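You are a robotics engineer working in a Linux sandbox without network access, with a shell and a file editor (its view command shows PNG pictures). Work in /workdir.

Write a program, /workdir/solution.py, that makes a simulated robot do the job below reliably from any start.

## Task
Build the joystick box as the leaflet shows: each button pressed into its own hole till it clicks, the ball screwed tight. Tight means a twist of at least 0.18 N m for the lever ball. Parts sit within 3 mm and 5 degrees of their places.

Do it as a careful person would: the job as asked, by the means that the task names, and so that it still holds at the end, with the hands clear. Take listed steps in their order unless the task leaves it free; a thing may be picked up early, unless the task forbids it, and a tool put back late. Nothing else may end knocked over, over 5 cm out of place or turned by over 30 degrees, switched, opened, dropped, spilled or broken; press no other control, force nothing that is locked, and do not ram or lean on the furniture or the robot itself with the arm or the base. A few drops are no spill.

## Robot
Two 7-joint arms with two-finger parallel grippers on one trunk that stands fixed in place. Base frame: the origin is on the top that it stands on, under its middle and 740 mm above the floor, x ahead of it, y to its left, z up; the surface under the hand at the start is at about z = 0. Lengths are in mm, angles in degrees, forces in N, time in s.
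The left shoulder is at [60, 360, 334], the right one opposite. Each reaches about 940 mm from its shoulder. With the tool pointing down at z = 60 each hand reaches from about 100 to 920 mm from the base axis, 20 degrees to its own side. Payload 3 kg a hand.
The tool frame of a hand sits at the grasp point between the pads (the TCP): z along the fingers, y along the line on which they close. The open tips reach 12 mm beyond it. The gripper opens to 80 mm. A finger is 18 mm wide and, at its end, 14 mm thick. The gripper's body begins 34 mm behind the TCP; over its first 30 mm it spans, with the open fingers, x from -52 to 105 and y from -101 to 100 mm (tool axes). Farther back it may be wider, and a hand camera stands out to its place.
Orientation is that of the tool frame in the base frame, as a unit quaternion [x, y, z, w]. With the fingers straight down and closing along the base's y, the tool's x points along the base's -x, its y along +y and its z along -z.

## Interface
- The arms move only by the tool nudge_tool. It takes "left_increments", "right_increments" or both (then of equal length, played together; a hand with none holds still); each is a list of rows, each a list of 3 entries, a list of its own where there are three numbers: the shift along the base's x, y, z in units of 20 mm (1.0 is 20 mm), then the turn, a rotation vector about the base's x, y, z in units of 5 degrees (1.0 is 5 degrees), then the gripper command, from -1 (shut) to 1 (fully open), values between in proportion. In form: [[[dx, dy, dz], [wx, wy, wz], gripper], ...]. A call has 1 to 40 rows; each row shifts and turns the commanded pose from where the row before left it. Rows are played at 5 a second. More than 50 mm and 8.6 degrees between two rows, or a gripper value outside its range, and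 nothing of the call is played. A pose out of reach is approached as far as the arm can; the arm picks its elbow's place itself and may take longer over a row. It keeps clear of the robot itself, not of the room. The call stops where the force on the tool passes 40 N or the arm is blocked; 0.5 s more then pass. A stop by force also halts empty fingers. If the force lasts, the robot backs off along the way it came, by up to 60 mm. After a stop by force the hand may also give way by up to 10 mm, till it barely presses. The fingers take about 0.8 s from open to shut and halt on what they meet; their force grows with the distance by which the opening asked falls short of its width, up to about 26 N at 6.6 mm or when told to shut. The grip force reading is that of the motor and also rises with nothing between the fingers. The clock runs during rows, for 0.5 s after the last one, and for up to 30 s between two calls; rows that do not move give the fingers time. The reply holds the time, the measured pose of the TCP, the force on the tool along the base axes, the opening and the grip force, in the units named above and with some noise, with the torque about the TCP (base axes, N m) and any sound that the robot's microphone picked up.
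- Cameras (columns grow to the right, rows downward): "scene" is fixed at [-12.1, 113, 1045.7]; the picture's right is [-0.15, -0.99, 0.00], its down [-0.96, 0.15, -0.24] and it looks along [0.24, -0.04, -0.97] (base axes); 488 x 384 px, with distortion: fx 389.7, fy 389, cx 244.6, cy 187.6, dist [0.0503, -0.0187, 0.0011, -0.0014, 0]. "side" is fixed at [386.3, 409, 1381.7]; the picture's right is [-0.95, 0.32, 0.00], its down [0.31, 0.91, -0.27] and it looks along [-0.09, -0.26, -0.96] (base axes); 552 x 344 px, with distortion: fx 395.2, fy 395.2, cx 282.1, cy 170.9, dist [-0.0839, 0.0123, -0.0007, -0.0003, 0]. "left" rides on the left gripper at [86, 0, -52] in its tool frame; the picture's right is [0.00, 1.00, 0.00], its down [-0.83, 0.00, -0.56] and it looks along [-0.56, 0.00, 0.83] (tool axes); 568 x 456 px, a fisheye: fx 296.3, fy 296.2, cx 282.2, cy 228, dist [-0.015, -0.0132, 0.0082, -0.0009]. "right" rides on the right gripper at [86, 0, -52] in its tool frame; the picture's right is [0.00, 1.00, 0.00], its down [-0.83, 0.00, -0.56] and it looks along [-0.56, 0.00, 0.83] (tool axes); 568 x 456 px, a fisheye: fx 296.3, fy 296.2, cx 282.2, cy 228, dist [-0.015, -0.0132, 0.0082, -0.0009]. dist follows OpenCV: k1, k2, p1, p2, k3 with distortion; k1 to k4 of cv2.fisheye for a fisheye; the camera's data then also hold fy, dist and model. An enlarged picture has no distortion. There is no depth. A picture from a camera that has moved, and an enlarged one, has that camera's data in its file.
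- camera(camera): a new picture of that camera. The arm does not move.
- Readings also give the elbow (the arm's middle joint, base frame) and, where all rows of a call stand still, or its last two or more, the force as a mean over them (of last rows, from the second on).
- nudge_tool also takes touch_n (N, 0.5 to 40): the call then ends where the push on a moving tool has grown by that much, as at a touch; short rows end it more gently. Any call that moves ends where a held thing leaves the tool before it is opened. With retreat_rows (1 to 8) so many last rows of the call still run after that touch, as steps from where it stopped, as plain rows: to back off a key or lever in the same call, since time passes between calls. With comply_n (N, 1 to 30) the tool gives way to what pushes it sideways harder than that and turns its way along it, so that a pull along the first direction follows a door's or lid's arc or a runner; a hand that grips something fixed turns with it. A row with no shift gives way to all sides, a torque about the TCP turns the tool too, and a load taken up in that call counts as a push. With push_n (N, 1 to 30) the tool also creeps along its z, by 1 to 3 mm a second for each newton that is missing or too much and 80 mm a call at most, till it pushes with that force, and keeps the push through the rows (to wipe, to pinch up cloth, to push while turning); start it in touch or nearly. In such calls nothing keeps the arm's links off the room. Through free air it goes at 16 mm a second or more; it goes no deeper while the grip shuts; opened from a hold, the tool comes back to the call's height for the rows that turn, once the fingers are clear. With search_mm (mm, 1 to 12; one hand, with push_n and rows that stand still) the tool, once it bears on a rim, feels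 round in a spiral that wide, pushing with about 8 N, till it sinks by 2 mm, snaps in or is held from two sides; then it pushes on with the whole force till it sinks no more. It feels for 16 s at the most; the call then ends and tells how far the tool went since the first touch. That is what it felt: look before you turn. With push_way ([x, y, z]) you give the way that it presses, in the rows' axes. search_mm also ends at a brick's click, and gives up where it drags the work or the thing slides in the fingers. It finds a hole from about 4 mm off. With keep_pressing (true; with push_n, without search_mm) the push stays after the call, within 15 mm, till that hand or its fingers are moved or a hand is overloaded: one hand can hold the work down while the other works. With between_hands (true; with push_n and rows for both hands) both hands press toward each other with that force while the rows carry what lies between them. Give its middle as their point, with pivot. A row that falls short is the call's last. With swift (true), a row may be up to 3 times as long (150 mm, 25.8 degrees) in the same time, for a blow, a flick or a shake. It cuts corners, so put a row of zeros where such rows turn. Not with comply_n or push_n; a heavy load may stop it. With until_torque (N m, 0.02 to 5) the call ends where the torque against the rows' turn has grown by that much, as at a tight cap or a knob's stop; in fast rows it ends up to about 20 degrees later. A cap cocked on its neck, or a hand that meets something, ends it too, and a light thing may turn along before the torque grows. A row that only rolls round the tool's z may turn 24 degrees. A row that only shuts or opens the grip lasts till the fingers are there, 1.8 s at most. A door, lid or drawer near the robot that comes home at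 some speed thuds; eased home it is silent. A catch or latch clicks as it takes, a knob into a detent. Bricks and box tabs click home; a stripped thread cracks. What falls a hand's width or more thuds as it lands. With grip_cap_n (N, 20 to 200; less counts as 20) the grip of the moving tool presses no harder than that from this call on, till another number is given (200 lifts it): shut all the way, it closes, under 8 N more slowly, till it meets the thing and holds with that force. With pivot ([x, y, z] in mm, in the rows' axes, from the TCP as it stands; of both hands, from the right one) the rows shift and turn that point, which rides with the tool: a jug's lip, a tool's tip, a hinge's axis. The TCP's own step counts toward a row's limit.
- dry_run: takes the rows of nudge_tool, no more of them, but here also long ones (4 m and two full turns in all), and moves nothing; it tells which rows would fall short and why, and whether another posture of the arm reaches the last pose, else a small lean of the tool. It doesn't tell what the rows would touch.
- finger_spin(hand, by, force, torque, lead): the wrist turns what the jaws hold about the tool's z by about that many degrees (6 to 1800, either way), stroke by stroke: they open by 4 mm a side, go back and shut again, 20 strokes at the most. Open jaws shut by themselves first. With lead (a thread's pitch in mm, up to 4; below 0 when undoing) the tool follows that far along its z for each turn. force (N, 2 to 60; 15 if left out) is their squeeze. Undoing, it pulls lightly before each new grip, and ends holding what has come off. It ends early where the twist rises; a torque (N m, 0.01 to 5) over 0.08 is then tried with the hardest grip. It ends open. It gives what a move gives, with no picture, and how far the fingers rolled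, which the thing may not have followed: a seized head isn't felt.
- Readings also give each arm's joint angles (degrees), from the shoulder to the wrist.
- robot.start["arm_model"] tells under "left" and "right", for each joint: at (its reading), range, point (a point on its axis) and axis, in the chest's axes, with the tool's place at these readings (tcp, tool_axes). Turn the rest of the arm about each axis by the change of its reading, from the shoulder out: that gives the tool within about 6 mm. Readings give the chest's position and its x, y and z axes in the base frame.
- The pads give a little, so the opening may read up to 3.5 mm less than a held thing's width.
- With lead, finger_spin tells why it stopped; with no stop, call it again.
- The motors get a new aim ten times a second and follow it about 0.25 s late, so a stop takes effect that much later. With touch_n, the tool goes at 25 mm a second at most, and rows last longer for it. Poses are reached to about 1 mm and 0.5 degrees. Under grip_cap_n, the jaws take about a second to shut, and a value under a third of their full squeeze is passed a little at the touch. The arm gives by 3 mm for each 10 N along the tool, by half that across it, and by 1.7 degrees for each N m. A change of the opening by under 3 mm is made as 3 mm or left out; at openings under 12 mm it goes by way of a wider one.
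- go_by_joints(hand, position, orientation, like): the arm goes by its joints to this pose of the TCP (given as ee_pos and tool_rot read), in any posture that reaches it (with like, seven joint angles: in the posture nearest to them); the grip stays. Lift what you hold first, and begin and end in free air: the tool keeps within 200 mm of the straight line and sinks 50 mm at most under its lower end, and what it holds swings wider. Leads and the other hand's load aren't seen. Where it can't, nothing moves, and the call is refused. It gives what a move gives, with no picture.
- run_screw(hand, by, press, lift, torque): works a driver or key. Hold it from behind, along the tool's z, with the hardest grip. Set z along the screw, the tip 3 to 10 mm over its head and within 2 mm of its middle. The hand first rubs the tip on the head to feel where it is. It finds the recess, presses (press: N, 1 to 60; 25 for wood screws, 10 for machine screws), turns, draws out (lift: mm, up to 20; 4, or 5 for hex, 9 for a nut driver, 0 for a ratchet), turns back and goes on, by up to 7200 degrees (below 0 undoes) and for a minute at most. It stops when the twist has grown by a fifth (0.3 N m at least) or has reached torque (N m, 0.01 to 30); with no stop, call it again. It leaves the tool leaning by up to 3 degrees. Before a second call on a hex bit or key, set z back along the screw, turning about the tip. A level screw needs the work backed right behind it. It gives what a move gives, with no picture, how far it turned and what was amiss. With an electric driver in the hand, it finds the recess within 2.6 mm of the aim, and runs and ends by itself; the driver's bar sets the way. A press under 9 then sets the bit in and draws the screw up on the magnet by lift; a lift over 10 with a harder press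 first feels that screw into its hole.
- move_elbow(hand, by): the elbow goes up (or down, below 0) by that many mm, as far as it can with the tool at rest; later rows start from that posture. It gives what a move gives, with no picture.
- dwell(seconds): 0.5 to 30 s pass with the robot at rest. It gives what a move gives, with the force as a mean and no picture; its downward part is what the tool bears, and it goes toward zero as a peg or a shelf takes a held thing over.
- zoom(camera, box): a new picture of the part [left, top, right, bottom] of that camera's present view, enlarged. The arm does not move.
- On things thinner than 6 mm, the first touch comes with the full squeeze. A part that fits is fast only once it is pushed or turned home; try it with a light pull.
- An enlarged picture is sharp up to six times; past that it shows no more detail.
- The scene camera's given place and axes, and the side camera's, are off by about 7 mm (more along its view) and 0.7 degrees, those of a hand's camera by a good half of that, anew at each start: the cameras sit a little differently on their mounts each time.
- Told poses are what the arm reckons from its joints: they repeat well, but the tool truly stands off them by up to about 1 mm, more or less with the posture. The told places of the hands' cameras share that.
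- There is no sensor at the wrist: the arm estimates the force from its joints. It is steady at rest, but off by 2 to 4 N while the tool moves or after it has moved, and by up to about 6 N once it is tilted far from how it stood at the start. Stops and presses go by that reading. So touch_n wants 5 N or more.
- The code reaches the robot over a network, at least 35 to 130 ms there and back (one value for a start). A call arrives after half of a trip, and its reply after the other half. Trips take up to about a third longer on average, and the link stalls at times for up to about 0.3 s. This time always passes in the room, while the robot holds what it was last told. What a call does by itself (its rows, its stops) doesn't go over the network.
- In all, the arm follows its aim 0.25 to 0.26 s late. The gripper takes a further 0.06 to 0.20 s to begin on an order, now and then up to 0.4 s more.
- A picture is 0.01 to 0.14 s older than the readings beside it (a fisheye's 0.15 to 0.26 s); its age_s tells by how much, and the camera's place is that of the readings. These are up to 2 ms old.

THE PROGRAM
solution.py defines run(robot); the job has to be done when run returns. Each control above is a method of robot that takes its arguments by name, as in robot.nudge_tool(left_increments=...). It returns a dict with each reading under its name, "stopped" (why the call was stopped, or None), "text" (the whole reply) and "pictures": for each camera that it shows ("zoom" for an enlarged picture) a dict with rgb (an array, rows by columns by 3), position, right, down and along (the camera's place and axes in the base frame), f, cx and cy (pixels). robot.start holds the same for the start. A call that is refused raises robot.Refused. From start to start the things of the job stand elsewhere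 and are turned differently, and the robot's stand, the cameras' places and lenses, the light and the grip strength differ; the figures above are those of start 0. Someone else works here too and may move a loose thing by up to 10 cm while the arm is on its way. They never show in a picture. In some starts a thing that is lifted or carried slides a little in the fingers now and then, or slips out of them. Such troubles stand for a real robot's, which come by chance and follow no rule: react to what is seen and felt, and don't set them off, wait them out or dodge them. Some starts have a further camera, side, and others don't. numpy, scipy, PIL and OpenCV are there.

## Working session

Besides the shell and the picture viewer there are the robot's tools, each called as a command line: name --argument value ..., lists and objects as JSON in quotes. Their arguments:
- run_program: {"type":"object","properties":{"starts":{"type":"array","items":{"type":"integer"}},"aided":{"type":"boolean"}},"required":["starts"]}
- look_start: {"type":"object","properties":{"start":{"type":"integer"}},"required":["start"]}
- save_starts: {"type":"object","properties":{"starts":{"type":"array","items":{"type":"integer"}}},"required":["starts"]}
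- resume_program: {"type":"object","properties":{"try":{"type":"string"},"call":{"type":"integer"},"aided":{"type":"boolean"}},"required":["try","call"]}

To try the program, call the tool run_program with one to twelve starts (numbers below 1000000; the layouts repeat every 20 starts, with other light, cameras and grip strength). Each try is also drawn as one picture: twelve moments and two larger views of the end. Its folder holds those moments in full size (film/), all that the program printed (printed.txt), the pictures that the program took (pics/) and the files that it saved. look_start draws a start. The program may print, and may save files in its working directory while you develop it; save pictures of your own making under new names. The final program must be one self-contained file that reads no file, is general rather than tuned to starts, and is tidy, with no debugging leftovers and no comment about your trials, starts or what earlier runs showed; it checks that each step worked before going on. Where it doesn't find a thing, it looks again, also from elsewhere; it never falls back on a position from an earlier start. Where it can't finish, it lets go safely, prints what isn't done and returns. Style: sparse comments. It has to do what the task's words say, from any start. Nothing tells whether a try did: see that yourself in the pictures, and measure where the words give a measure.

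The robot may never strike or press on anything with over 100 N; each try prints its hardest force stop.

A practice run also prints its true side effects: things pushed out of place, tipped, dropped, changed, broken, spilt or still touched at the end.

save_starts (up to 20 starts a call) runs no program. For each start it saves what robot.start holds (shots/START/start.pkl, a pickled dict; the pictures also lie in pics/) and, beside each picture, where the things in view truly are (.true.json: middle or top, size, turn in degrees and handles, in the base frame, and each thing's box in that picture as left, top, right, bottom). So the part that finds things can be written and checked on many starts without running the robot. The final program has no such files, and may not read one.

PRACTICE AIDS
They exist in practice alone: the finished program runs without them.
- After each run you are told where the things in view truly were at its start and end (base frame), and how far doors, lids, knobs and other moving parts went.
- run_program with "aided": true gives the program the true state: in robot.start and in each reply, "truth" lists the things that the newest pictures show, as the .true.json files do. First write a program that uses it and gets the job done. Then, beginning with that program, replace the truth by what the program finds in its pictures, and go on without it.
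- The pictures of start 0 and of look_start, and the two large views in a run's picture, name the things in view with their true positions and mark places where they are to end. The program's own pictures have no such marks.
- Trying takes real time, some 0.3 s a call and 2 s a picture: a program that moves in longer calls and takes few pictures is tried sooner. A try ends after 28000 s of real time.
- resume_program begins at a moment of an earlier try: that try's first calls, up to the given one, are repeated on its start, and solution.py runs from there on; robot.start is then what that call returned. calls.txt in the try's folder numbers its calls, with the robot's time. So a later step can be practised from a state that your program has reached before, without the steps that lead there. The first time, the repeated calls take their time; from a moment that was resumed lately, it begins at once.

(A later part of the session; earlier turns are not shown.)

```bash
cd /workdir && cat src/g_job.py
```

```text
# Viewpoints over the table: place, yaw and pitch of the left and of the right hand.
STATIONS = [((400, 270, 370, 0, 32), (400, -190, 370, 0, 32)),
            ((400, 270, 370, 0, 4), (400, -190, 370, 0, 4)),
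            ((420, 380, 380, 50, 20), (420, -300, 380, -50, 20)),
            ((320, 200, 380, -60, 30), (320, -140, 380, 60, 30)),
            ((500, 220, 400, -20, 35), (500, -160, 400, 20, 35))]
PARKING = {"left": Pose(np.array([480.0, 340, 480]), TOOL_DOWN), "right": Pose(np.array([480.0, -340, 480]), TOOL_DOWN)}
SEARCH_ORDER = sorted(STEPS, key=lambda name: (name not in ("ball", "washer"), name == "white"))
PROOF = {**dict.fromkeys(STEPS, 0.45), "white": 0.52, "sleeve": 0.5, "washer": 0.6, "ball": 0.6}

ATTEMPTS, TIGHT = 10, 0.25


class Job:
    def __init__(self, robot):
        self.robot, self.scene = robot, Scene()
        self.arms = {hand: Arm(robot, hand) for hand in SHOULDERS}
        self.arm, self.white = self.arms["right"], {}
        self.is_stale = True
        self.is_placed, self.is_tight, self.tried = False, False, []

    # Getting about

    def both_arms(self):
        return sorted(self.arms.values(), key=lambda arm: arm is not self.arm)

    def travel(self, arm, goal):
        if self.scene.leaflet is None:
            return arm.move(goal, 45)
        path = find_route(self.scene, arm, [goal])
        if path is None:
            raise Trouble(f"the {arm.hand} arm has no clear way")
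        arm.follow(path + path[-1:])

    def park(self, arm):
        if not arm.is_at(PARKING[arm.hand], 10, 5):
            self.travel(arm, PARKING[arm.hand])

    def use(self, arm):
        self.arm = arm
        self.park(self.both_arms()[1])

    def go_to(self, arm, stops):
        """Goes to the first of the stops, if the arm can go on to the others from there."""
        self.use(arm)
        path = find_route(self.scene, arm, stops)
        if path:
            arm.follow(path + path[-1:])
        return bool(path)

    def repeats(self, tool):
        """A cost for doing the same thing as before once more."""
        return 3 * sum(np.linalg.norm(tool.p - old.p) < 30 and np.linalg.norm(turn_between(old.R, tool.R)) < 25
                       for old in self.tried)

    # Finding things

    def tour(self):
        for station in STATIONS:
            goals = {hand: Pose(np.array(at[:3], float), tool_axes(*at[3:])) for hand, at in zip(SHOULDERS, station)}
            for arm in self.both_arms():
                with suppress(Trouble):
                    self.travel(arm, goals[arm.hand])
            for arm in self.arms.values():
                yield arm, arm.look()

    def set_up(self):
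        scene, seen, cases = self.scene, [], []
        for arm in self.arms.values():
            arm.move(Pose(np.r_[arm.pose.p[:2], 400], arm.pose.R), 45)
        for arm, view in self.tour():
            seen.append((arm, view))
            cases.append(find_case(view))
            scene.case, support = max(cases, key=lambda fit: fit[1])
            if len(seen) >= 4 and support > 0.6 and self.map_furniture([view for _, view in seen]):
                break
        else:
            raise Trouble("the case, its board and the leaflet were not all found")
        for arm in self.arms.values():
            self.calibrate(arm)
        for arm, view in seen:
            view.set_mount(arm.mount)
        self.map_furniture([view for _, view in seen])

    def map_furniture(self, views):
        board, on_board = find_board(views, self.scene)
        leaflet, on_leaflet = find_leaflet(views[2:], self.scene.case)
        if min(on_board, on_leaflet) > 0.3:
            self.scene.board, self.scene.leaflet = board, leaflet
        return self.scene.leaflet is not None

    def calibrate(self, arm):
        self.use(arm)
        side, middle, views = (1 if arm.hand == "left" else -1), self.scene.case.out([-10, 0, 0]), []
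        for yaw, pitch in ((55, 5), (0, 32), (-85, 5), (-40, 15), (20, 0), (90, 20), (-60, 25)):
            with suppress(Trouble):
                self.travel(arm, facing(middle, 215, tool_axes(side * yaw, pitch)))
                arm.stay(2)
                views.append(arm.zoom(middle, 115))
            if len(views) >= 3:
                mount, case, supports = fit_mount(views)
                if np.sort(supports)[-3] > 0.7:
                    arm.mount, self.scene.case = mount, case
                    return
        raise Trouble(f"the {arm.hand} camera could not be calibrated on the case")

    def survey(self, wanted):
        """Finds anew where the case and the loose parts lie."""
        scene, found, rest, has_case = self.scene, {}, None, False
        for count, (arm, view) in enumerate(self.tour()):
            has_case = has_case or self.locate_case(view)
            ground = GroundMap(view, scene)
            self.white.setdefault(arm.hand, ground.white)
            rest = rest or ground.find_rest()
            scene.rest = rest or scene.rest
            missing = [name for name in SEARCH_ORDER if name not in (*found, *scene.fitted, self.arm.holds)]
            for name in missing:
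                for spot in ground.spots(name, 0.68 if count < 4 else 0.5):
                    if name not in found and all(np.linalg.norm(spot - part.p) > 24 for part in found.values()):
                        part = self.identify(arm, arm.zoom(spot, 45), name, spot)
                        found.update({name: part} if part else {})
            if has_case and (set(missing) <= set(found) or (count >= 5 and wanted in (None, *found))):
                break
        scene.loose, self.is_stale = found, False
        if wanted not in (None, *found):
            raise Trouble(f"the {wanted} part was not found")

    def locate_case(self, view):
        """Checks in a wide view that the case is where it was, or finds it anew."""
        scene = self.scene
        case, support = fit_level([view], case_edges(scene.fitted), scene.case, (6, 4, 2.5, 2))
        if support < 0.55:
            case, support = find_case(view, scene.fitted)
        if support > 0.55 and np.abs(case.out(SHAFT) - scene.case.out(SHAFT)).max() > 3:
            scene.case = case
        return support > 0.55

    def identify(self, arm, view, name, near):
        reach = 17 if name == "white" else 9
        part, support = examine(view, self.scene, name, near, self.white[arm.hand], reach)
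        if support < PROOF[name]:
            return None
        rival = LOOKALIKES.get(name)
        if rival and rival not in self.scene.fitted and examine(view, self.scene, rival, near, self.white[arm.hand], reach)[1] > support:
            return None
        return part

    def refit_case(self, view):
        scene, arm = self.scene, self.arm
        filled = [name for name in scene.fitted if name in HOLES]
        bodies = {name: Pose(scene.seat(name), np.eye(3)) for name in filled}
        bodies.update({arm.holds: view.tool @ arm.held} if arm.holds else {})
        screens = [(pose, -SHAPES[name].half_size, SHAPES[name].half_size) for name, pose in bodies.items()]
        start = Pose(np.r_[scene.case.p[:2], CASE_TOP], scene.case.R)
        case, support = fit_level([view], case_edges(filled), start, (6, 4, 2, 1.2, 1), screens, leeway=1)
        if support < 0.45:
            raise Trouble("the case is not where it was")
        scene.case = case

    def measure_held(self, view):
        """Finds how the part sits in the fingers, where it may have slid or turned. Tells whether it was seen."""
        arm = self.arm

        def fit_from(start):
            def doubts(pose):
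                held = view.tool.inverse() @ pose
                return np.r_[(held.p - start.p) / [4, 0.7, 1.5], (held.axis - start.axis) / [0.03, 0.01, 0.03]]

            return fit_part(view, arm.holds, view.tool @ start, (3, 2, 1.5, 1, 0.7), doubts)

        pose, support = fit_from(arm.held)
        if support < 0.55:
            slides = product((-4, 0, 4), (0,), (0, 4, 8), (0,), (-12, 0, 12), (0,))
            other, more = max((fit_from(arm.held.nudged(np.array(slide))) for slide in slides), key=lambda fit: fit[1])
            pose, support = (other, more) if more > support + 0.08 else (pose, support)
        if support > 0.3:
            arm.held = view.tool.inverse() @ pose
        return support > 0.3

    def height_over_seat(self, name):
        """How far above its seat a part is seen on the case, or None if it is not there."""
        seat = self.scene.seat(name)
        view = self.arm.zoom(seat + UP * 8, 40)

        def doubts(pose):
            return np.r_[(pose.p - seat)[:2] / 0.7, pose.axis[:2] / 0.03]

        starts = [Pose(seat + UP * rise, np.eye(3)) for rise in np.arange(0, HANDLING[name].entry, 4)]
        fits = [fit_part(view, name, start, (2.5, 1.5, 1, 0.7), doubts, self.scene.screens()) for start in starts]
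        pose, support = max(fits, key=lambda fit: fit[1])
        return pose.p[2] - seat[2] if support > 0.4 and np.linalg.norm((pose.p - seat)[:2]) < 3 else None

    def find_on_seat(self, name):
        """The height of a part over its seat, looked at from other sides if need be."""
        arm, seat = self.arm, self.scene.seat(name)
        height = self.height_over_seat(name) if np.linalg.norm(arm.pose.p - seat) < 150 else None
        for yaw in (-45, 45, -110):
            if height is None:
                with suppress(Trouble):
                    self.travel(arm, facing(seat, 190, tool_axes(easy_yaw(arm.hand, seat) + yaw, 15)))
                    self.refit_case(arm.zoom(self.scene.case.p, 130))
                    height = self.height_over_seat(name)
        if height is None:
            self.is_placed = False
            raise Trouble(f"the {name} part is not in its place")
        return height

    # Handling parts

    def come_before(self, name, grasp):
        grasp.arm.opening = grasp.opening
        return (has_way_back(self.scene, grasp.tool, grasp.opening, name)
                and self.go_to(grasp.arm, [backed(grasp.tool, STANDOFF), grasp.tool]))

    def look_closely(self, name, expected):
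        arm = self.arm
        view = arm.zoom(expected.p, 42)
        part, support = examine(view, self.scene, name, expected.p, self.white[arm.hand], like=expected)
        if support < PROOF[name] + 0.08:
            is_likely = support > PROOF[name] - 0.13 and np.linalg.norm(part.p - expected.p) < 5
            part = self.identify(arm, view, name, expected.p) or (part if is_likely else None)
        if part is None:
            raise Trouble(f"the {name} part is no longer where it was seen")
        return part

    def approach(self, name):
        """Brings an open hand before a part and looks at it closely. Gives the pose for the grasp."""
        scene = self.scene
        for _ in range(3):
            ranked = rank_grasps(scene, self.both_arms(), name, scene.loose[name])
            ranked.sort(key=lambda grasp: grasp.cost + self.repeats(grasp.tool))
            grasp = next((grasp for grasp in ranked[:80] if self.come_before(name, grasp)), None)
            if grasp is None:
                raise Trouble(f"the {name} part cannot be reached")
            self.tried.append(grasp.tool)
            expected = scene.loose[name]
            part = scene.loose[name] = self.look_closely(name, expected)
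            twist = swing(expected.axis, part.axis)
            tool = Pose(part.p, turn(twist)) @ grasp.tool.shifted(-expected.p)
            if np.linalg.norm(twist) < 10 and room(scene, [tool], grasp.opening, name)[0] > 0.5:
                return tool
        raise Trouble(f"the {name} part does not lie still")

    def pick(self, name):
        tool = self.approach(name)
        arm, part, opening = self.arm, self.scene.loose.pop(name), self.arm.opening
        arm.move(backed(tool, 25))
        touched = arm.shift(tool.p - arm.aim.p, 5, touch_n=10)["stopped"]
        if not touched:
            arm.settle(tool, 1.0)
            arm.grip(0)
        held = arm.pose.inverse() @ part
        is_across = abs(held.axis[1]) < 0.1
        if touched or abs(arm.width + 1 - HANDLING[name].width) > (2.5 if is_across else 9):
            arm.grip(opening)
            arm.move(backed(tool, STANDOFF))
            raise Trouble(f"the {name} part was not gripped")
        axis = held.axis * [1, not is_across, 1] * (-1 if name == "sleeve" and held.axis[2] > 0 else 1)
        arm.holds, arm.held = name, Pose(held.p * [1, 0, 1], turn(swing(UP, axis + [1e-6, 0, 0])))
        lifted = arm.aim.shifted(UP * 14)
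        if has_way_back(self.scene, lifted, arm.width):
            arm.move(lifted, 7)
        arm.move(backed(arm.aim, STANDOFF - 10), 15)

    def set_down(self):
        """Puts the held part on a free place, from where it can be taken better."""
        arm, scene, name = self.arm, self.scene, self.arm.holds
        tool = next((tool for tool in placings(scene, arm, self.both_arms())
                     if self.go_to(arm, [tool.shifted(UP * 50), tool, backed(tool, STANDOFF)])), None)
        if tool is None:
            raise Trouble(f"there is no place to put the {name} part down")
        arm.move(tool.shifted(UP * 10))
        arm.shift(-UP * 10.5, 3, touch_n=6)
        part = arm.pose @ arm.held
        arm.let_go(open_width(name))
        arm.move(backed(arm.aim, STANDOFF))
        scene.loose[name] = scene.resting(name, part.p, -UP, UP if part.axis[2] > 0.8 else part.axis)

    def bring_over_seat(self, name):
        """Gives the height over the seat at which the part can be let go, or None if the grasp does not suit."""
        arm, scene, how = self.arm, self.scene, HANDLING[name]
        least, most = how.fitting_leans
        if not least - 1 <= lean_in_hand(arm.held) <= most + 1 or abs(arm.held.axis[1]) > 0.1:
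            return None
        options = [(rise, holding_at(arm.held, scene.seat(name) + UP * rise, yaw))
                   for rise in how.releases for yaw in range(0, 360, 15)]
        rises, tools = zip(*options)
        costs = (burdens(scene, arm, tools, how.width + 8, least=0.5) + turning(arm, tools) / 150
                 + np.array(rises) / 5 + [self.repeats(tool) for tool in tools])
        for rise, tool in cheapest(costs, options):
            if self.go_to(arm, [tool.shifted(UP * (how.entry + HOVER - rise)), tool]):
                self.tried.append(tool)
                return rise
        return None

    def lower_in(self, name, release):
        """Lowers the held part into its hole or over the shaft, feeling for the way. Tells whether it went in."""
        arm, scene, how = self.arm, self.scene, HANDLING[name]

        def is_inside():
            return (arm.pose @ arm.held).p[2] - scene.seat(name)[2] <= how.inside

        for _ in range(3):
            view = arm.zoom(arm.pose.out([0, 0, 70]), 200)
            if not self.measure_held(view):
                return False
            self.refit_case(view)
            axes = turn(swing((arm.aim @ arm.held).axis, UP)) @ arm.aim.R
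            above = Pose(scene.seat(name) + UP * (how.entry + 3) - axes @ arm.held.p, axes)
            if room(scene, [above.shifted(-UP * (how.entry + 3 - release))], arm.width)[0] < -1:
                return False
            arm.move(above, 10)
            arm.settle(above, 0.4)
            arm.shift(-UP * (how.entry + 3 - release), 3 if how.entry > 30 else 2, touch_n=12 if name in HOLES else 7)
            if not is_inside():
                arm.stay(3, push_n=6, search_mm=4, push_way=[0, 0, -1])
            if is_inside():
                return True
            arm.move(above.shifted(UP * (HOVER - 3)))
        return False

    def place(self, name):
        """Takes the held part to its seat and leaves it there, or puts it down for another grasp."""
        arm = self.arm
        release = self.bring_over_seat(name)
        if release is not None and self.lower_in(name, release):
            self.is_placed, self.is_tight = True, name == "ball" and self.screw()
            arm.let_go(HANDLING[name].width + 8)
            arm.shift(UP * 55)
        elif name == "washer":
            raise Trouble("the washer does not go over the sleeve")
        else:
            self.set_down()

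    def screw(self):
        return any(self.arm.spin(1800, TIGHT) for _ in range(4))

    def come_over(self, point, opening):
        """Brings the upright hand over a point on the case."""
        arm = self.arm
        arm.grip(opening)
        tools = [Pose(point, tool_axes(yaw)) for yaw in range(0, 360, 15)]
        costs = burdens(self.scene, arm, tools, opening) + turning(arm, tools) / 40
        if not any(self.go_to(arm, [tool.shifted(UP * 35), tool]) for tool in cheapest(costs, tools)):
            raise Trouble("the hand cannot get over the seat")

    def press_home(self, name):
        arm, top = self.arm, self.scene.seat(name) + UP * (SHAPES[name].half_height + 12)
        self.come_over(top, 0)
        arm.move(Pose(top + UP * 6, arm.aim.R))
        arm.settle(Pose(top + UP * 6, arm.aim.R), 1.0)
        arm.shift(-UP * 9, 1.2, touch_n=6)
        for depth in (4, 2, 2, 1.5, 1.5, 1.5, 1.5, 1.5):
            if not arm.clicks and arm.force[2] < 32:
                arm.press(depth)
        arm.shift(UP * 50)
        if not arm.clicks:
            raise Trouble(f"the {name} button did not click")

    def tighten_ball(self, height):
        arm, middle = self.arm, self.scene.seat("ball") + UP * (height + SHAPES["ball"].middle[2])
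        self.come_over(middle, open_width("ball"))
        arm.shift(middle - arm.aim.p, 5, touch_n=10)
        self.is_tight = self.screw()
        arm.shift(UP * 55)

    def fit(self, name):
        """One go at a part, from wherever the last one ended."""
        is_loose = not (self.arm.holds or self.is_placed)
        if self.is_stale or (is_loose and name not in self.scene.loose):
            self.survey(name if is_loose else None)
        if is_loose:
            self.pick(name)
        if self.arm.holds:
            self.arm.clicks = 0
            self.place(name)
        if not self.is_placed:
            return
        height = self.find_on_seat(name)
        if name in HOLES:
            self.press_home(name)
        elif name == "ball" and (height > 2.5 or not self.is_tight):
            return self.tighten_ball(height)
        elif height > 2.5:
            raise Trouble(f"the {name} part has not gone all the way down")
        self.scene.fitted.append(name)

    def work(self):
        self.set_up()
        for name in STEPS:
            self.is_placed, self.tried = False, []
            for _ in range(ATTEMPTS):
                try:
                    self.fit(name)
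                except (Trouble, self.robot.Refused) as trouble:
                    print(trouble)
                    self.is_stale = True
                if name in self.scene.fitted:
                    break
            else:
                raise Trouble(f"gave up on the {name} part")

    def withdraw(self):
        with suppress(Trouble, self.robot.Refused):
            if self.arm.holds:
                self.set_down()
        for arm in self.both_arms():
            with suppress(Trouble, self.robot.Refused):
                self.park(arm)


def run(robot):
    job = Job(robot)
    try:
        job.work()
    except (Trouble, robot.Refused) as trouble:
        print(trouble)
        print("not done:", ", ".join(name for name in STEPS if name not in job.scene.fitted))
    job.withdraw()
```

```bash
cd /workdir && cat src/c_view.py src/d_scene.py
```

```text
def tones(light):
    """Brightness and two colour differences, with colour counting for more than shade."""
    mix = np.float32([[0.33, 0.33, 0.33], [1.2, -1.2, 0], [0, -1.2, 1.2]])
    return (light + 0.001) ** 0.35 @ mix.T


class View:
    """A picture of a hand camera, with the pose of the tool that carried it."""

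    def __init__(self, picture, tcp, mount, opening):
        self.rgb = picture["rgb"]
        self.light = cv2.GaussianBlur((self.rgb / np.float32(255)) ** 2.2, (0, 0), 0.9)
        self.focal = np.array([picture["f"], picture.get("fy", picture["f"])])
        self.centre = np.array([picture["cx"], picture["cy"]])
        self.dist = picture["dist"] if picture.get("model") == "fisheye" else None
        told = np.array([picture["right"], picture["down"], picture["along"]]).T
        self.tool = Pose(tcp, Rotation.from_matrix(told @ CAMERA_AXES.T).as_matrix())
        self.screens = [(self.tool, low - 0.7, high + 0.7) for low, high in hand_boxes(opening)]
        self.set_mount(mount)

    def set_mount(self, mount):
        self.eye = self.tool @ Pose(CAMERA_PLACE, CAMERA_AXES).nudged(mount)

    def project(self, points):
        q = self.eye.into(points)
        if self.dist is None:
            flat = q[..., :2] / np.maximum(q[..., 2:], 1e-3)
        else:
            r = np.linalg.norm(q[..., :2], axis=-1, keepdims=True) + 1e-9
            theta = np.minimum(np.arctan2(r, q[..., 2:]), 1.4)
            bend = 1 + sum(k * theta ** (2 * i + 2) for i, k in enumerate(self.dist))
            flat = q[..., :2] / r * theta * bend
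        return flat * self.focal + self.centre

    def scale(self, point):
        """Pixels to the millimetre at a point."""
        depth = self.eye.into(point)
        return self.focal[0] / max(depth[2] if self.dist is None else np.linalg.norm(depth), 1)

    def sees(self, points, screens=()):
        pixels, size = self.project(points), np.array(self.rgb.shape[1::-1])
        seen = np.all((pixels >= 3) & (pixels <= size - 4), axis=-1)
        if self.dist is not None:
            seen &= np.linalg.norm(pixels - self.centre, axis=-1) < 0.51 * size[0]
        for screen in (*self.screens, *screens):
            seen &= ~box_hides(*screen, self.eye.p, points)
        return seen

    def sample(self, pixels):
        pixels = pixels.astype(np.float32)
        return cv2.remap(self.light, pixels[..., 0], pixels[..., 1], cv2.INTER_LINEAR,
                         borderMode=cv2.BORDER_REPLICATE)

    def colours(self, points):
        return self.sample(self.project(points)) ** (1 / 2.2)

    def edges_near(self, points, tangents, reach):
        """The strongest edge within reach mm across each point: pixel, normal and a weight from 0 to 1."""
        pixels = self.project(points)
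        along = unit(self.project(points + 0.05 * tangents) - pixels)
        normal = np.c_[along[:, 1], -along[:, 0]]
        span = max(1.5, reach * self.scale(points.mean(0)))
        steps = np.arange(-np.ceil(span) - 3, np.ceil(span) + 3.1, 0.5)
        line = pixels[:, None] + normal[:, None] * steps[:, None]
        lines = np.array([self.sample(line + along[:, None] * side) for side in (-3, -1, 1, 3)])
        profile = lines.mean(0)
        slopes = gaussian_filter1d(tones(lines), 1.5, axis=2, order=1)
        slope = np.linalg.norm(slopes.mean(0), axis=-1)
        grain = np.sqrt(slopes.var(0).sum(-1).mean(1, keepdims=True))
        inner = slope[:, 1:-1]
        peaks = (inner >= slope[:, :-2]) & (inner >= slope[:, 2:]) & (np.abs(steps[1:-1]) <= span)
        strength = peaks * inner ** 4 / (inner ** 4 + (1.8 * grain) ** 4 + 0.002 ** 4)
        best = (strength * inner ** 0.5 * np.exp(-(steps[1:-1] / span) ** 2)).argmax(1)
        # Blur mixes light, so an edge is placed in linear light.
        rise = (gaussian_filter1d(profile, 1.0, axis=1, order=1) ** 2).sum(-1) ** 2 + 1e-30
        offset = steps[best + 1]
        for _ in range(2):
            pull = rise * np.exp(-((steps - offset[:, None]) / 1.5) ** 2)
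            offset = np.clip(pull @ steps / pull.sum(1), steps[best + 1] - 1.5, steps[best + 1] + 1.5)
        return pixels + normal * offset[:, None], normal, strength[np.arange(len(best)), best]


class Match:
    """Edges of a model, paired with those found in a view."""

    def __init__(self, view, pose, edges, reach, screens=()):
        seen = view.sees(pose.out(edges[:, :3]), screens)
        self.view, self.points, self.share = view, edges[seen, :3], seen.mean()
        self.found, self.normal, self.weight = np.zeros((0, 2)), np.zeros((0, 2)), np.zeros(0)
        self.scale = view.scale(pose.p)
        if seen.any():
            self.found, self.normal, self.weight = view.edges_near(
                pose.out(self.points), edges[seen, 3:] @ pose.R.T, reach)

    def misses(self, pose):
        """How far each edge lies off, in mm."""
        return ((self.view.project(pose.out(self.points)) - self.found) * self.normal).sum(1) / self.scale

    def support(self, pose, within):
        return (self.weight * np.exp(-(self.misses(pose) / within) ** 2)).sum() / (len(self.weight) + 8)


def robust_step(misses, weight, doubts, x, reach):
    """Moves x so that the misses shrink, outliers aside, and the doubts (in sigmas) stay small."""
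    def both(x):
        return np.concatenate([misses(x), doubts(x)])

    value = both(x)
    slopes = np.array([both(x + 0.02 * e) - value for e in np.eye(len(x))]).T / 0.02
    step, count = np.zeros(len(x)), len(weight)
    for _ in range(6):
        left = (value + slopes @ step)[:count]
        trust = weight / (1 + (3 * left / reach) ** 2) ** 2 / (0.3 + reach / 2) ** 2
        weighted = slopes.T * np.r_[trust, np.ones(len(value) - count)]
        step = np.linalg.solve(weighted @ slopes + 1e-4 * np.eye(len(x)), -weighted @ value)
    return x + step


def level_pose(x):
    return Pose(np.array(x[:3], float), turn(UP * x[3]))


def fit_level(views, edges, pose, reaches, screens=(), leeway=0.3):
    """Fits a flat model that lies level, about at the given height. Gives its pose and the support for it."""
    x = np.r_[pose.p, heading(pose.R[:, 0])]
    for reach in reaches:
        matches = [Match(view, level_pose(x), edges, reach, screens) for view in views]
        x = robust_step(lambda x: np.concatenate([m.misses(level_pose(x)) for m in matches]),
                        np.concatenate([m.weight for m in matches]),
                        lambda x: [(x[2] - pose.p[2]) / leeway], x, reach)
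    return level_pose(x), max(m.support(level_pose(x), reaches[-1]) for m in matches)


def ground_grid(height, step):
    x, y = np.meshgrid(np.arange(0, 700, step), np.arange(-700, 800, step), indexing="ij")
    return np.stack([x, y, np.full(x.shape, height)], -1).astype(float)


def find_case(view, filled=(), leeway=0.3):
    """Matches a sketch of the case's top at every heading and fits the best guesses."""
    step, half = 4, 44
    grid = ground_grid(CASE_TOP, step)
    seen = view.sees(grid)
    colour = view.colours(grid)
    colour /= np.median(colour[seen], axis=0)
    darkness = 1 - np.minimum(colour.mean(-1), 1)
    violet = np.clip((colour[..., 2] - colour[..., 1]) / (colour.mean(-1) + 0.1), -0.5, 0.3)
    image = np.dstack([darkness, 2 * violet]) * seen[..., None]
    image = cv2.copyMakeBorder(image.astype(np.float32), *[half] * 4, cv2.BORDER_CONSTANT)
    span = np.arange(-half, half + 1) * step
    flat = np.dstack(np.meshgrid(span, span, indexing="ij"))
    guesses = []
    for yaw in range(-90, 90, 4):
        outside = box_gap(flat @ turn(UP * yaw)[:2, :2], -CASE_HALF, CASE_HALF)
        sketch = 1.0 * ((outside > -40) & (outside < 0)) - 1.3 * ((outside >= 0) & (outside < 22))
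        score = cv2.matchTemplate(image, np.dstack([sketch] * 2).astype(np.float32), cv2.TM_CCORR)
        guesses.append((score.max(), yaw, grid[np.unravel_index(score.argmax(), score.shape)]))
    guesses.sort(key=lambda guess: -guess[0])
    fits = [fit_level([view], case_edges(filled), Pose(place, turn(UP * (yaw + flip))),
                      (14, 10, 6, 4, 2.5, 2), leeway=leeway)
            for _, yaw, place in guesses[:3] for flip in (0, 180)]
    return max(fits, key=lambda fit: fit[1])


def fit_mount(views):
    """Finds how a camera sits on its hand, from views of the case from several sides."""
    for view in views:
        view.set_mount(np.zeros(6))
    seen = [find_case(view, leeway=10)[0] for view in views]
    system = np.vstack([*(np.hstack([np.eye(3), -view.tool.R]) for view in views), np.eye(6)[2]])
    start = np.linalg.lstsq(system, np.r_[np.concatenate([case.p for case in seen]), CASE_TOP])[0]
    x = np.r_[start[:3], heading(seen[0].R[:, 0]), start[3:], np.zeros(3)]

    def mounted(x):
        for view in views:
            view.set_mount(x[4:])
        return level_pose(x)

    def misses(x):
        pose = mounted(x)
        return np.concatenate([m.misses(pose) for m in matches])

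    for reach in (8, 5, 3, 2, 1.2, 1.0):
        matches = [Match(view, mounted(x), case_edges(), reach) for view in views]
        x = robust_step(misses, np.concatenate([m.weight for m in matches]),
                        lambda x: np.r_[(x[2] - CASE_TOP) / 0.3, x[4:7] / 10, x[7:]], x, reach)
    return x[4:], mounted(x), [m.support(level_pose(x), 1.0) for m in matches]


ORIGIN = Pose(np.zeros(3), np.eye(3))
SHOULDERS = {"left": np.array([60.0, 360.0, 334.0]), "right": np.array([60.0, -360.0, 334.0])}
MAST_BOXES = [((-200, -26, 95), (88, 26, 130)), ((-200, -30, 95), (20, 30, 2000))]
TABLE_HALF_WIDTH, WASHER_REST = 636.0, 21.0
HUES = {"red": (-15, 10), "ball": (-15, 10), "orange": (10, 25), "wood": (25, 38), "yellow": (38, 65),
        "green": (95, 155), "teal": (155, 203), "blue": (205, 240), "purple": (242, 300)}
LOOKALIKES = {"red": "ball", "ball": "red", "white": "washer", "washer": "white"}


class Scene:
    """What is known of the workplace."""

    def __init__(self):
        self.case = self.board = self.leaflet = self.rest = None
        self.loose = {}
        self.fitted = []

    def seat(self, name):
        """Where a part's middle belongs."""
        if name in HOLES:
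            return self.case.out([*HOLES[name], -5.0])
        above = 32.0 if name == "ball" else 0.0
        return self.case.out(SHAFT + UP * (above + SHAPES[name].half_height))

    def floor_gap(self, points):
        gaps = [points[..., 2], box_gap(self.board.into(points), [*-BOARD_HALF, -30], [*BOARD_HALF, 0])]
        if self.rest is not None:
            frame, half = self.rest
            gaps.append(box_gap(frame.into(points), [*-half, 0], [*half, 14]))
        return np.min(gaps, axis=0)

    def leaflet_gap(self, points):
        return box_gap(self.leaflet.into(points) @ LEAFLET_SLOPE, [0, -LEAFLET_HALF_WIDTH, -300],
                       [LEAFLET_LENGTH, LEAFLET_HALF_WIDTH, 0])

    def ground_gap(self, points):
        return np.minimum(self.floor_gap(points), self.leaflet_gap(points))

    def floor(self, points):
        return BOARD_TOP * np.all(np.abs(self.board.into(points)[..., :2]) < BOARD_HALF, axis=-1)

    def is_flat(self, near, radius):
        ring = circle(near, radius, 16)[:, :3]
        ring[:, 2] = self.floor(ring) + 5
        return np.ptp(ring[:, 2]) == 0 and self.ground_gap(ring).min() > 4.9

    def is_over_rest(self, point):
        return self.rest is not None and np.all(np.abs(self.rest[0].into(point)[:2]) < self.rest[1] + [25, 0])

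    def gap(self, points, without=None):
        """How far each point is from all that stands on the table, and from the walls."""
        on_case = self.case.into(points)
        lever = (18, 0, 66) if "ball" in self.fitted else (7, 0, SHAFT_HEIGHT)
        gaps = [self.leaflet_gap(points),
                TABLE_HALF_WIDTH - np.abs(self.board.into(points)[..., 1]),
                box_gap(on_case, [*-CASE_HALF, -60], [*CASE_HALF, 0]),
                cylinder_gap(on_case - SHAFT, *lever),
                cylinder_gap(points, 50, 0, 95),
                *(box_gap(points, *box) for box in MAST_BOXES),
                *(cylinder_gap(points - shoulder, 87, -400, 60) for shoulder in SHOULDERS.values())]
        if self.rest is not None and without != "washer":
            frame, half = self.rest
            gaps.append(box_gap(frame.into(points), [-half[0], -8, 0], [half[0], 8, 25]))
        placed = {name: Pose(self.seat(name), np.eye(3)) for name in self.fitted if name in HOLES}
        for name, pose in {**self.loose, **placed}.items():
            if name != without:
                shape = SHAPES[name]
                gaps.append(cylinder_gap(pose.into(points), shape.radius, -shape.half_height, shape.half_height))
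        return np.min(gaps, axis=0)

    def can_rest(self, name, pose):
        shape = SHAPES[name]
        if abs(pose.axis[2]) > 0.999:
            foot = self.ground_gap(pose.out(shape.skin * [0.8, 0.8, 1])).min()
            below = self.ground_gap(pose.p - UP * (shape.half_height - 4))
            return foot > -2 and (below < 6 or name == "washer")
        return pose.axis[2] < 0.3 or (pose.axis[2] < 0.97 and not self.is_flat(pose.p, shape.radius + 4))

    def screens(self):
        return [(self.case, np.r_[-CASE_HALF, -50], np.r_[CASE_HALF, -0.1])]

    def resting(self, name, near, sight, axis):
        """The pose of a part with this axis that rests on the ground, on the line of sight through near."""
        pose = Pose(near, turn(swing(UP, axis + [1e-6, 0, 0])))
        for _ in range(4):
            pose = pose.shifted(-sight / sight[2] * self.ground_gap(pose.out(SHAPES[name].skin)).min())
        return pose


def find_board(views, scene):
    start = Pose(np.r_[scene.case.p[:2], BOARD_TOP], scene.case.R)
    return fit_level(views, rectangle(BOARD_HALF, 12), start, (40, 20, 10, 5, 3, 2), scene.screens())


def find_leaflet(views, case):
    """Finds the leaflet by the dark panel in its lower right corner."""
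    inner, outer = (on_leaflet(rectangle(PANEL_HALF + rim, 12, PANEL_MIDDLE))[:, :3] for rim in (-4, 4))
    x, y = np.meshgrid(np.arange(100, 330, 4), np.arange(-300, 300, 4), indexing="ij")
    feet = np.c_[x.ravel(), y.ravel(), np.zeros(x.size)] + [*case.p[:2], 0]
    score = 0
    for view in views:
        dark, light = (view.colours(feet[:, None] + ring).mean(-1) for ring in (inner, outer))
        contrast = 1 - np.percentile(dark, 75, axis=1) / (np.percentile(light, 25, axis=1) + 0.01)
        score = score + np.maximum(contrast, 0) * view.sees(feet + inner.mean(0))
    sheet = rectangle((150.5, LEAFLET_HALF_WIDTH), 10, (156.5, 0))
    edges = on_leaflet(np.vstack([rectangle(PANEL_HALF, 3, PANEL_MIDDLE), sheet]))
    return fit_level(views, edges, Pose(feet[score.argmax()], np.eye(3)), (8, 6, 4, 3, 2))


def hue_and_saturation(colours):
    hsv = cv2.cvtColor(np.ascontiguousarray(colours, np.float32), cv2.COLOR_RGB2HSV)
    return (hsv[..., 0] + 40) % 360 - 40, hsv[..., 1], hsv[..., 2]


def has_colour(name, colours):
    """Which of these white-balanced colours suit a part."""
    hue, saturation, value = hue_and_saturation(colours)
    if name in HUES:
        return (hue > HUES[name][0]) & (hue < HUES[name][1]) & (saturation > 0.28)
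    return value < 0.55 if name == "sleeve" else (saturation < 0.3) & (value > 0.45)


def disc(radius):
    return cv2.getStructuringElement(cv2.MORPH_ELLIPSE, (2 * radius + 1,) * 2)


class GroundMap:
    """A wide view laid out on the table, to spot the loose parts in."""
    STEP = 2

    def __init__(self, view, scene):
        self.grid = grid = ground_grid(20, self.STEP)
        sheet = Pose(scene.leaflet.p, scene.leaflet.R @ LEAFLET_SLOPE)
        screens = [(scene.case, np.r_[-CASE_HALF - 5, -52], np.r_[CASE_HALF + 5, 3]),
                   (scene.case, SHAFT - [19, 19, 0], SHAFT + [19, 19, 66]),
                   (sheet, np.array([8, -216, -300]), np.array([320, 216, 2])),
                   (ORIGIN, np.array([-60, -58, 0]), np.array([58, 58, 80])),
                   (ORIGIN, np.array([-60, -36, 60]), np.array([92, 36, 175]))]
        for shoulder in SHOULDERS.values():
            base = Pose(shoulder * [1, 1, 0], np.eye(3))
            screens += [(base, np.array([-160, -104, 0]), np.array([45, 104, 30])),
                        (base, np.array([-160, -72, 0]), np.array([78, 72, 400]))]
        on_board = scene.board.into(grid)[..., :2]
        self.open = view.sees(grid, screens) & (np.abs(on_board[..., 1]) < TABLE_HALF_WIDTH - 25)
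        self.open &= on_board[..., 0] < 340
        colours = view.colours(grid)
        self.white = np.median(colours[self.open], axis=0) if self.open.any() else np.ones(3)
        self.colours = colours / self.white
        self.steepness = unit(view.eye.p - grid)[..., 2]

    def likelihood(self, name):
        if name in HUES:
            return (has_colour(name, self.colours) & self.open).astype(np.float32)
        _, saturation, value = hue_and_saturation(self.colours)
        if name == "sleeve":
            around = cv2.morphologyEx(value, cv2.MORPH_CLOSE, disc(9))
            return np.clip(2 - 2.5 * value / (around + 0.01), 0, 1) * (saturation < 0.45) * self.open
        other = cv2.dilate(((saturation > 0.55) | (value < 0.3) | ~self.open).astype(np.uint8), disc(3))
        slope = np.dstack(np.gradient(cv2.GaussianBlur(np.log(value + 0.05), (0, 0), 0.8)))
        slope *= ((other == 0) & (saturation < 0.3))[..., None] / np.hypot(0.03, np.linalg.norm(slope, axis=-1))[..., None]
        xx, xy, yy = (cv2.GaussianBlur(slope[..., i] * slope[..., j], (0, 0), 5) for i, j in ((0, 0), (0, 1), (1, 1)))
        return 2.5 * (xx + yy - np.hypot(xx - yy, 2 * xy))

    def spots(self, name, steepness):
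        """The likeliest places of a part among those seen at least that steeply."""
        radius = round(SHAPES[name].radius / self.STEP)
        kernel = disc(radius).astype(np.float32)
        score = cv2.filter2D(self.likelihood(name).astype(np.float32), -1, kernel / kernel.sum())
        score = cv2.GaussianBlur(score, (0, 0), radius / 3) * self.steepness ** 2
        spots = []
        while len(spots) < 4 and score.max() > (0.25 if name in ("white", "washer") else 0.12):
            row, column = np.unravel_index(score.argmax(), score.shape)
            spots.append((self.steepness[row, column], self.grid[row, column]))
            cv2.circle(score, (int(column), int(row)), 15, 0, -1)
        return [spot for seen, spot in spots if seen >= steepness]

    def find_rest(self):
        """The wooden rest of the washer, as a frame and half sizes."""
        wood = cv2.morphologyEx(self.likelihood("wood").astype(np.uint8), cv2.MORPH_CLOSE, disc(8))
        for contour in cv2.findContours(wood, cv2.RETR_EXTERNAL, cv2.CHAIN_APPROX_SIMPLE)[0]:
            flat = self.grid[contour[:, 0, 1], contour[:, 0, 0], :2].astype(np.float32)
            middle, size, yaw = cv2.minAreaRect(flat)
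            if 30 < min(size) < 55 and 55 < max(size) < 130:
                return Pose(np.r_[middle, 0], turn(UP * (yaw + 90 * (size[0] < size[1])))), np.sort(size)[::-1] / 2 + 2
        return None


def fit_part(view, name, start, reaches, doubts, screens=()):
    """Fits a part's outline to a view. Gives its pose and the support for it."""
    x = np.zeros(6)
    for reach in reaches:
        pose = start.nudged(x)
        match = Match(view, pose, SHAPES[name].outline(pose.into(view.eye.p)), reach, screens)
        x = robust_step(lambda x: match.misses(start.nudged(x)), match.weight,
                        lambda x: np.r_[doubts(start.nudged(x)), x[3:] @ start.axis, x[:3] / 30], x, reach)
    pose = start.nudged(x)
    return pose, match.support(pose, max(0.4, 1.6 / match.scale)) * min(1, match.share / 0.5)


def rough_scores(view, name, poses, reach, screens=()):
    """Slides the outline of each pose over the picture. Gives the best score and place of each."""
    if not poses:
        return []
    scale = view.scale(poses[0].p)
    image = cv2.GaussianBlur(tones(view.light), (0, 0), max(0.5, 0.35 * scale))
    slopes = np.stack(np.gradient(image, axis=(1, 0)), -1) * scale
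    span = np.arange(-reach, reach + 0.1, 1.0)
    moves = np.stack(np.meshgrid(span, span), -1).reshape(-1, 2) @ view.eye.R[:, :2].T
    sight = poses[0].p - view.eye.p
    moves -= moves[:, 2:] * sight / sight[2]
    results = []
    for pose in poses:
        edges = SHAPES[name].outline(pose.into(view.eye.p))
        edges = edges[view.sees(pose.out(edges[:, :3]), screens)]
        points = pose.out(edges[:, :3])
        pixels = view.project(points)
        along = unit(view.project(points + 0.05 * edges[:, 3:] @ pose.R.T) - pixels)
        at = pixels + (view.project(pose.p + moves) - view.project(pose.p))[:, None]
        at = np.clip(np.round(at).astype(int), 0, np.array(image.shape[1::-1]) - 1)
        slope = slopes[at[..., 1], at[..., 0]]
        across = ((slope[..., 0] * along[:, 1:] - slope[..., 1] * along[:, :1]) ** 2).sum(-1)
        score = (across ** 2 / ((slope ** 2).sum((-1, -2)) + 1e-9) / (across + 0.05 ** 2)).sum(1) / (len(edges) + 30)
        results.append((score.max(), pose.shifted(moves[score.argmax()])))
    return sorted(results, key=lambda result: -result[0])


def tilted(tilt, bearing):
    return turn(UP * bearing) @ turn([0, tilt, 0]) @ UP


def colour_share(view, name, pose, white):
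    """How much of what should show a part's colour does so."""
    shape = SHAPES[name]
    points = shape.skin * 0.85
    coloured = points[:, 2] > 4 if name in HOLES else np.ones(len(points), bool)
    if name in HOLES and unit(view.eye.p - pose.p) @ pose.axis < -0.5:
        points, coloured, name = points[points[:, 2] < -12] * 0.7, slice(None), "white"
    points = pose.out(points[coloured])
    points = points[view.sees(points)]
    return has_colour(name, view.colours(points[None]) / white).mean() if len(points) else 0.0


def resting_poses(scene, name, near, sight):
    """The ways in which a part can rest on the line of sight through near."""
    shape = SHAPES[name]
    flat = scene.is_flat(near, shape.radius + 15)
    bases = [scene.floor(near)] if flat else [0, BOARD_TOP]
    if name == "washer" and (scene.rest is None or scene.is_over_rest(near)):
        bases = [WASHER_REST] + bases * (scene.rest is None)
    level = [Pose(near + sight / sight[2] * (base + shape.half_height - near[2]), turn([flip, 0, 0]))
             for base in bases for flip in ((0, 180) if name in HOLES else (0,))]
    tilts = {"ball": [], "washer": [], "sleeve": [90]}.get(name, [83])
    if not flat and name != "ball":
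        tilts += [22] if name == "washer" else [22, 65]
    return level, [scene.resting(name, near, sight, tilted(tilt, bearing))
                   for tilt in tilts for bearing in range(0, 360, 12)]


def examine(view, scene, name, near, white, reach=9, like=None):
    """The pose of a loose part that lies about at near, and the support for it."""
    shape = SHAPES[name]
    level, leaning = ([], []) if like else resting_poses(scene, name, near, unit(near - view.eye.p))
    starts = [like] if like else level
    starts = [pose for _, pose in rough_scores(view, name, starts, reach, scene.screens())]
    starts += [pose for _, pose in rough_scores(view, name, leaning, reach, scene.screens())[:4]]
    fits = [(0, starts[0])]
    for start in starts:
        is_level, flat = abs(start.axis[2]) > 0.999, scene.is_flat(start.p, shape.radius + 4)

        def doubts(pose):
            if is_level:
                return np.r_[(pose.p[2] - start.p[2]) / 0.3, (pose.axis - start.axis) / 0.005]
            return np.r_[scene.ground_gap(pose.out(shape.skin)).min() / 0.3,
                         (pose.axis - start.axis) / [0.2, 0.2, 0.01 if flat else 0.1]]

        pose, support = fit_part(view, name, start, (2.5, 2, 1.5, 1, 0.7), doubts, scene.screens())
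        support *= min(1, 0.5 + colour_share(view, name, pose, white))
        if scene.can_rest(name, pose):
            fits.append((support + (0.05 * pose.axis[2] if is_level else 0), pose))
    support, pose = max(fits, key=lambda fit: fit[0])
    return pose, support
```

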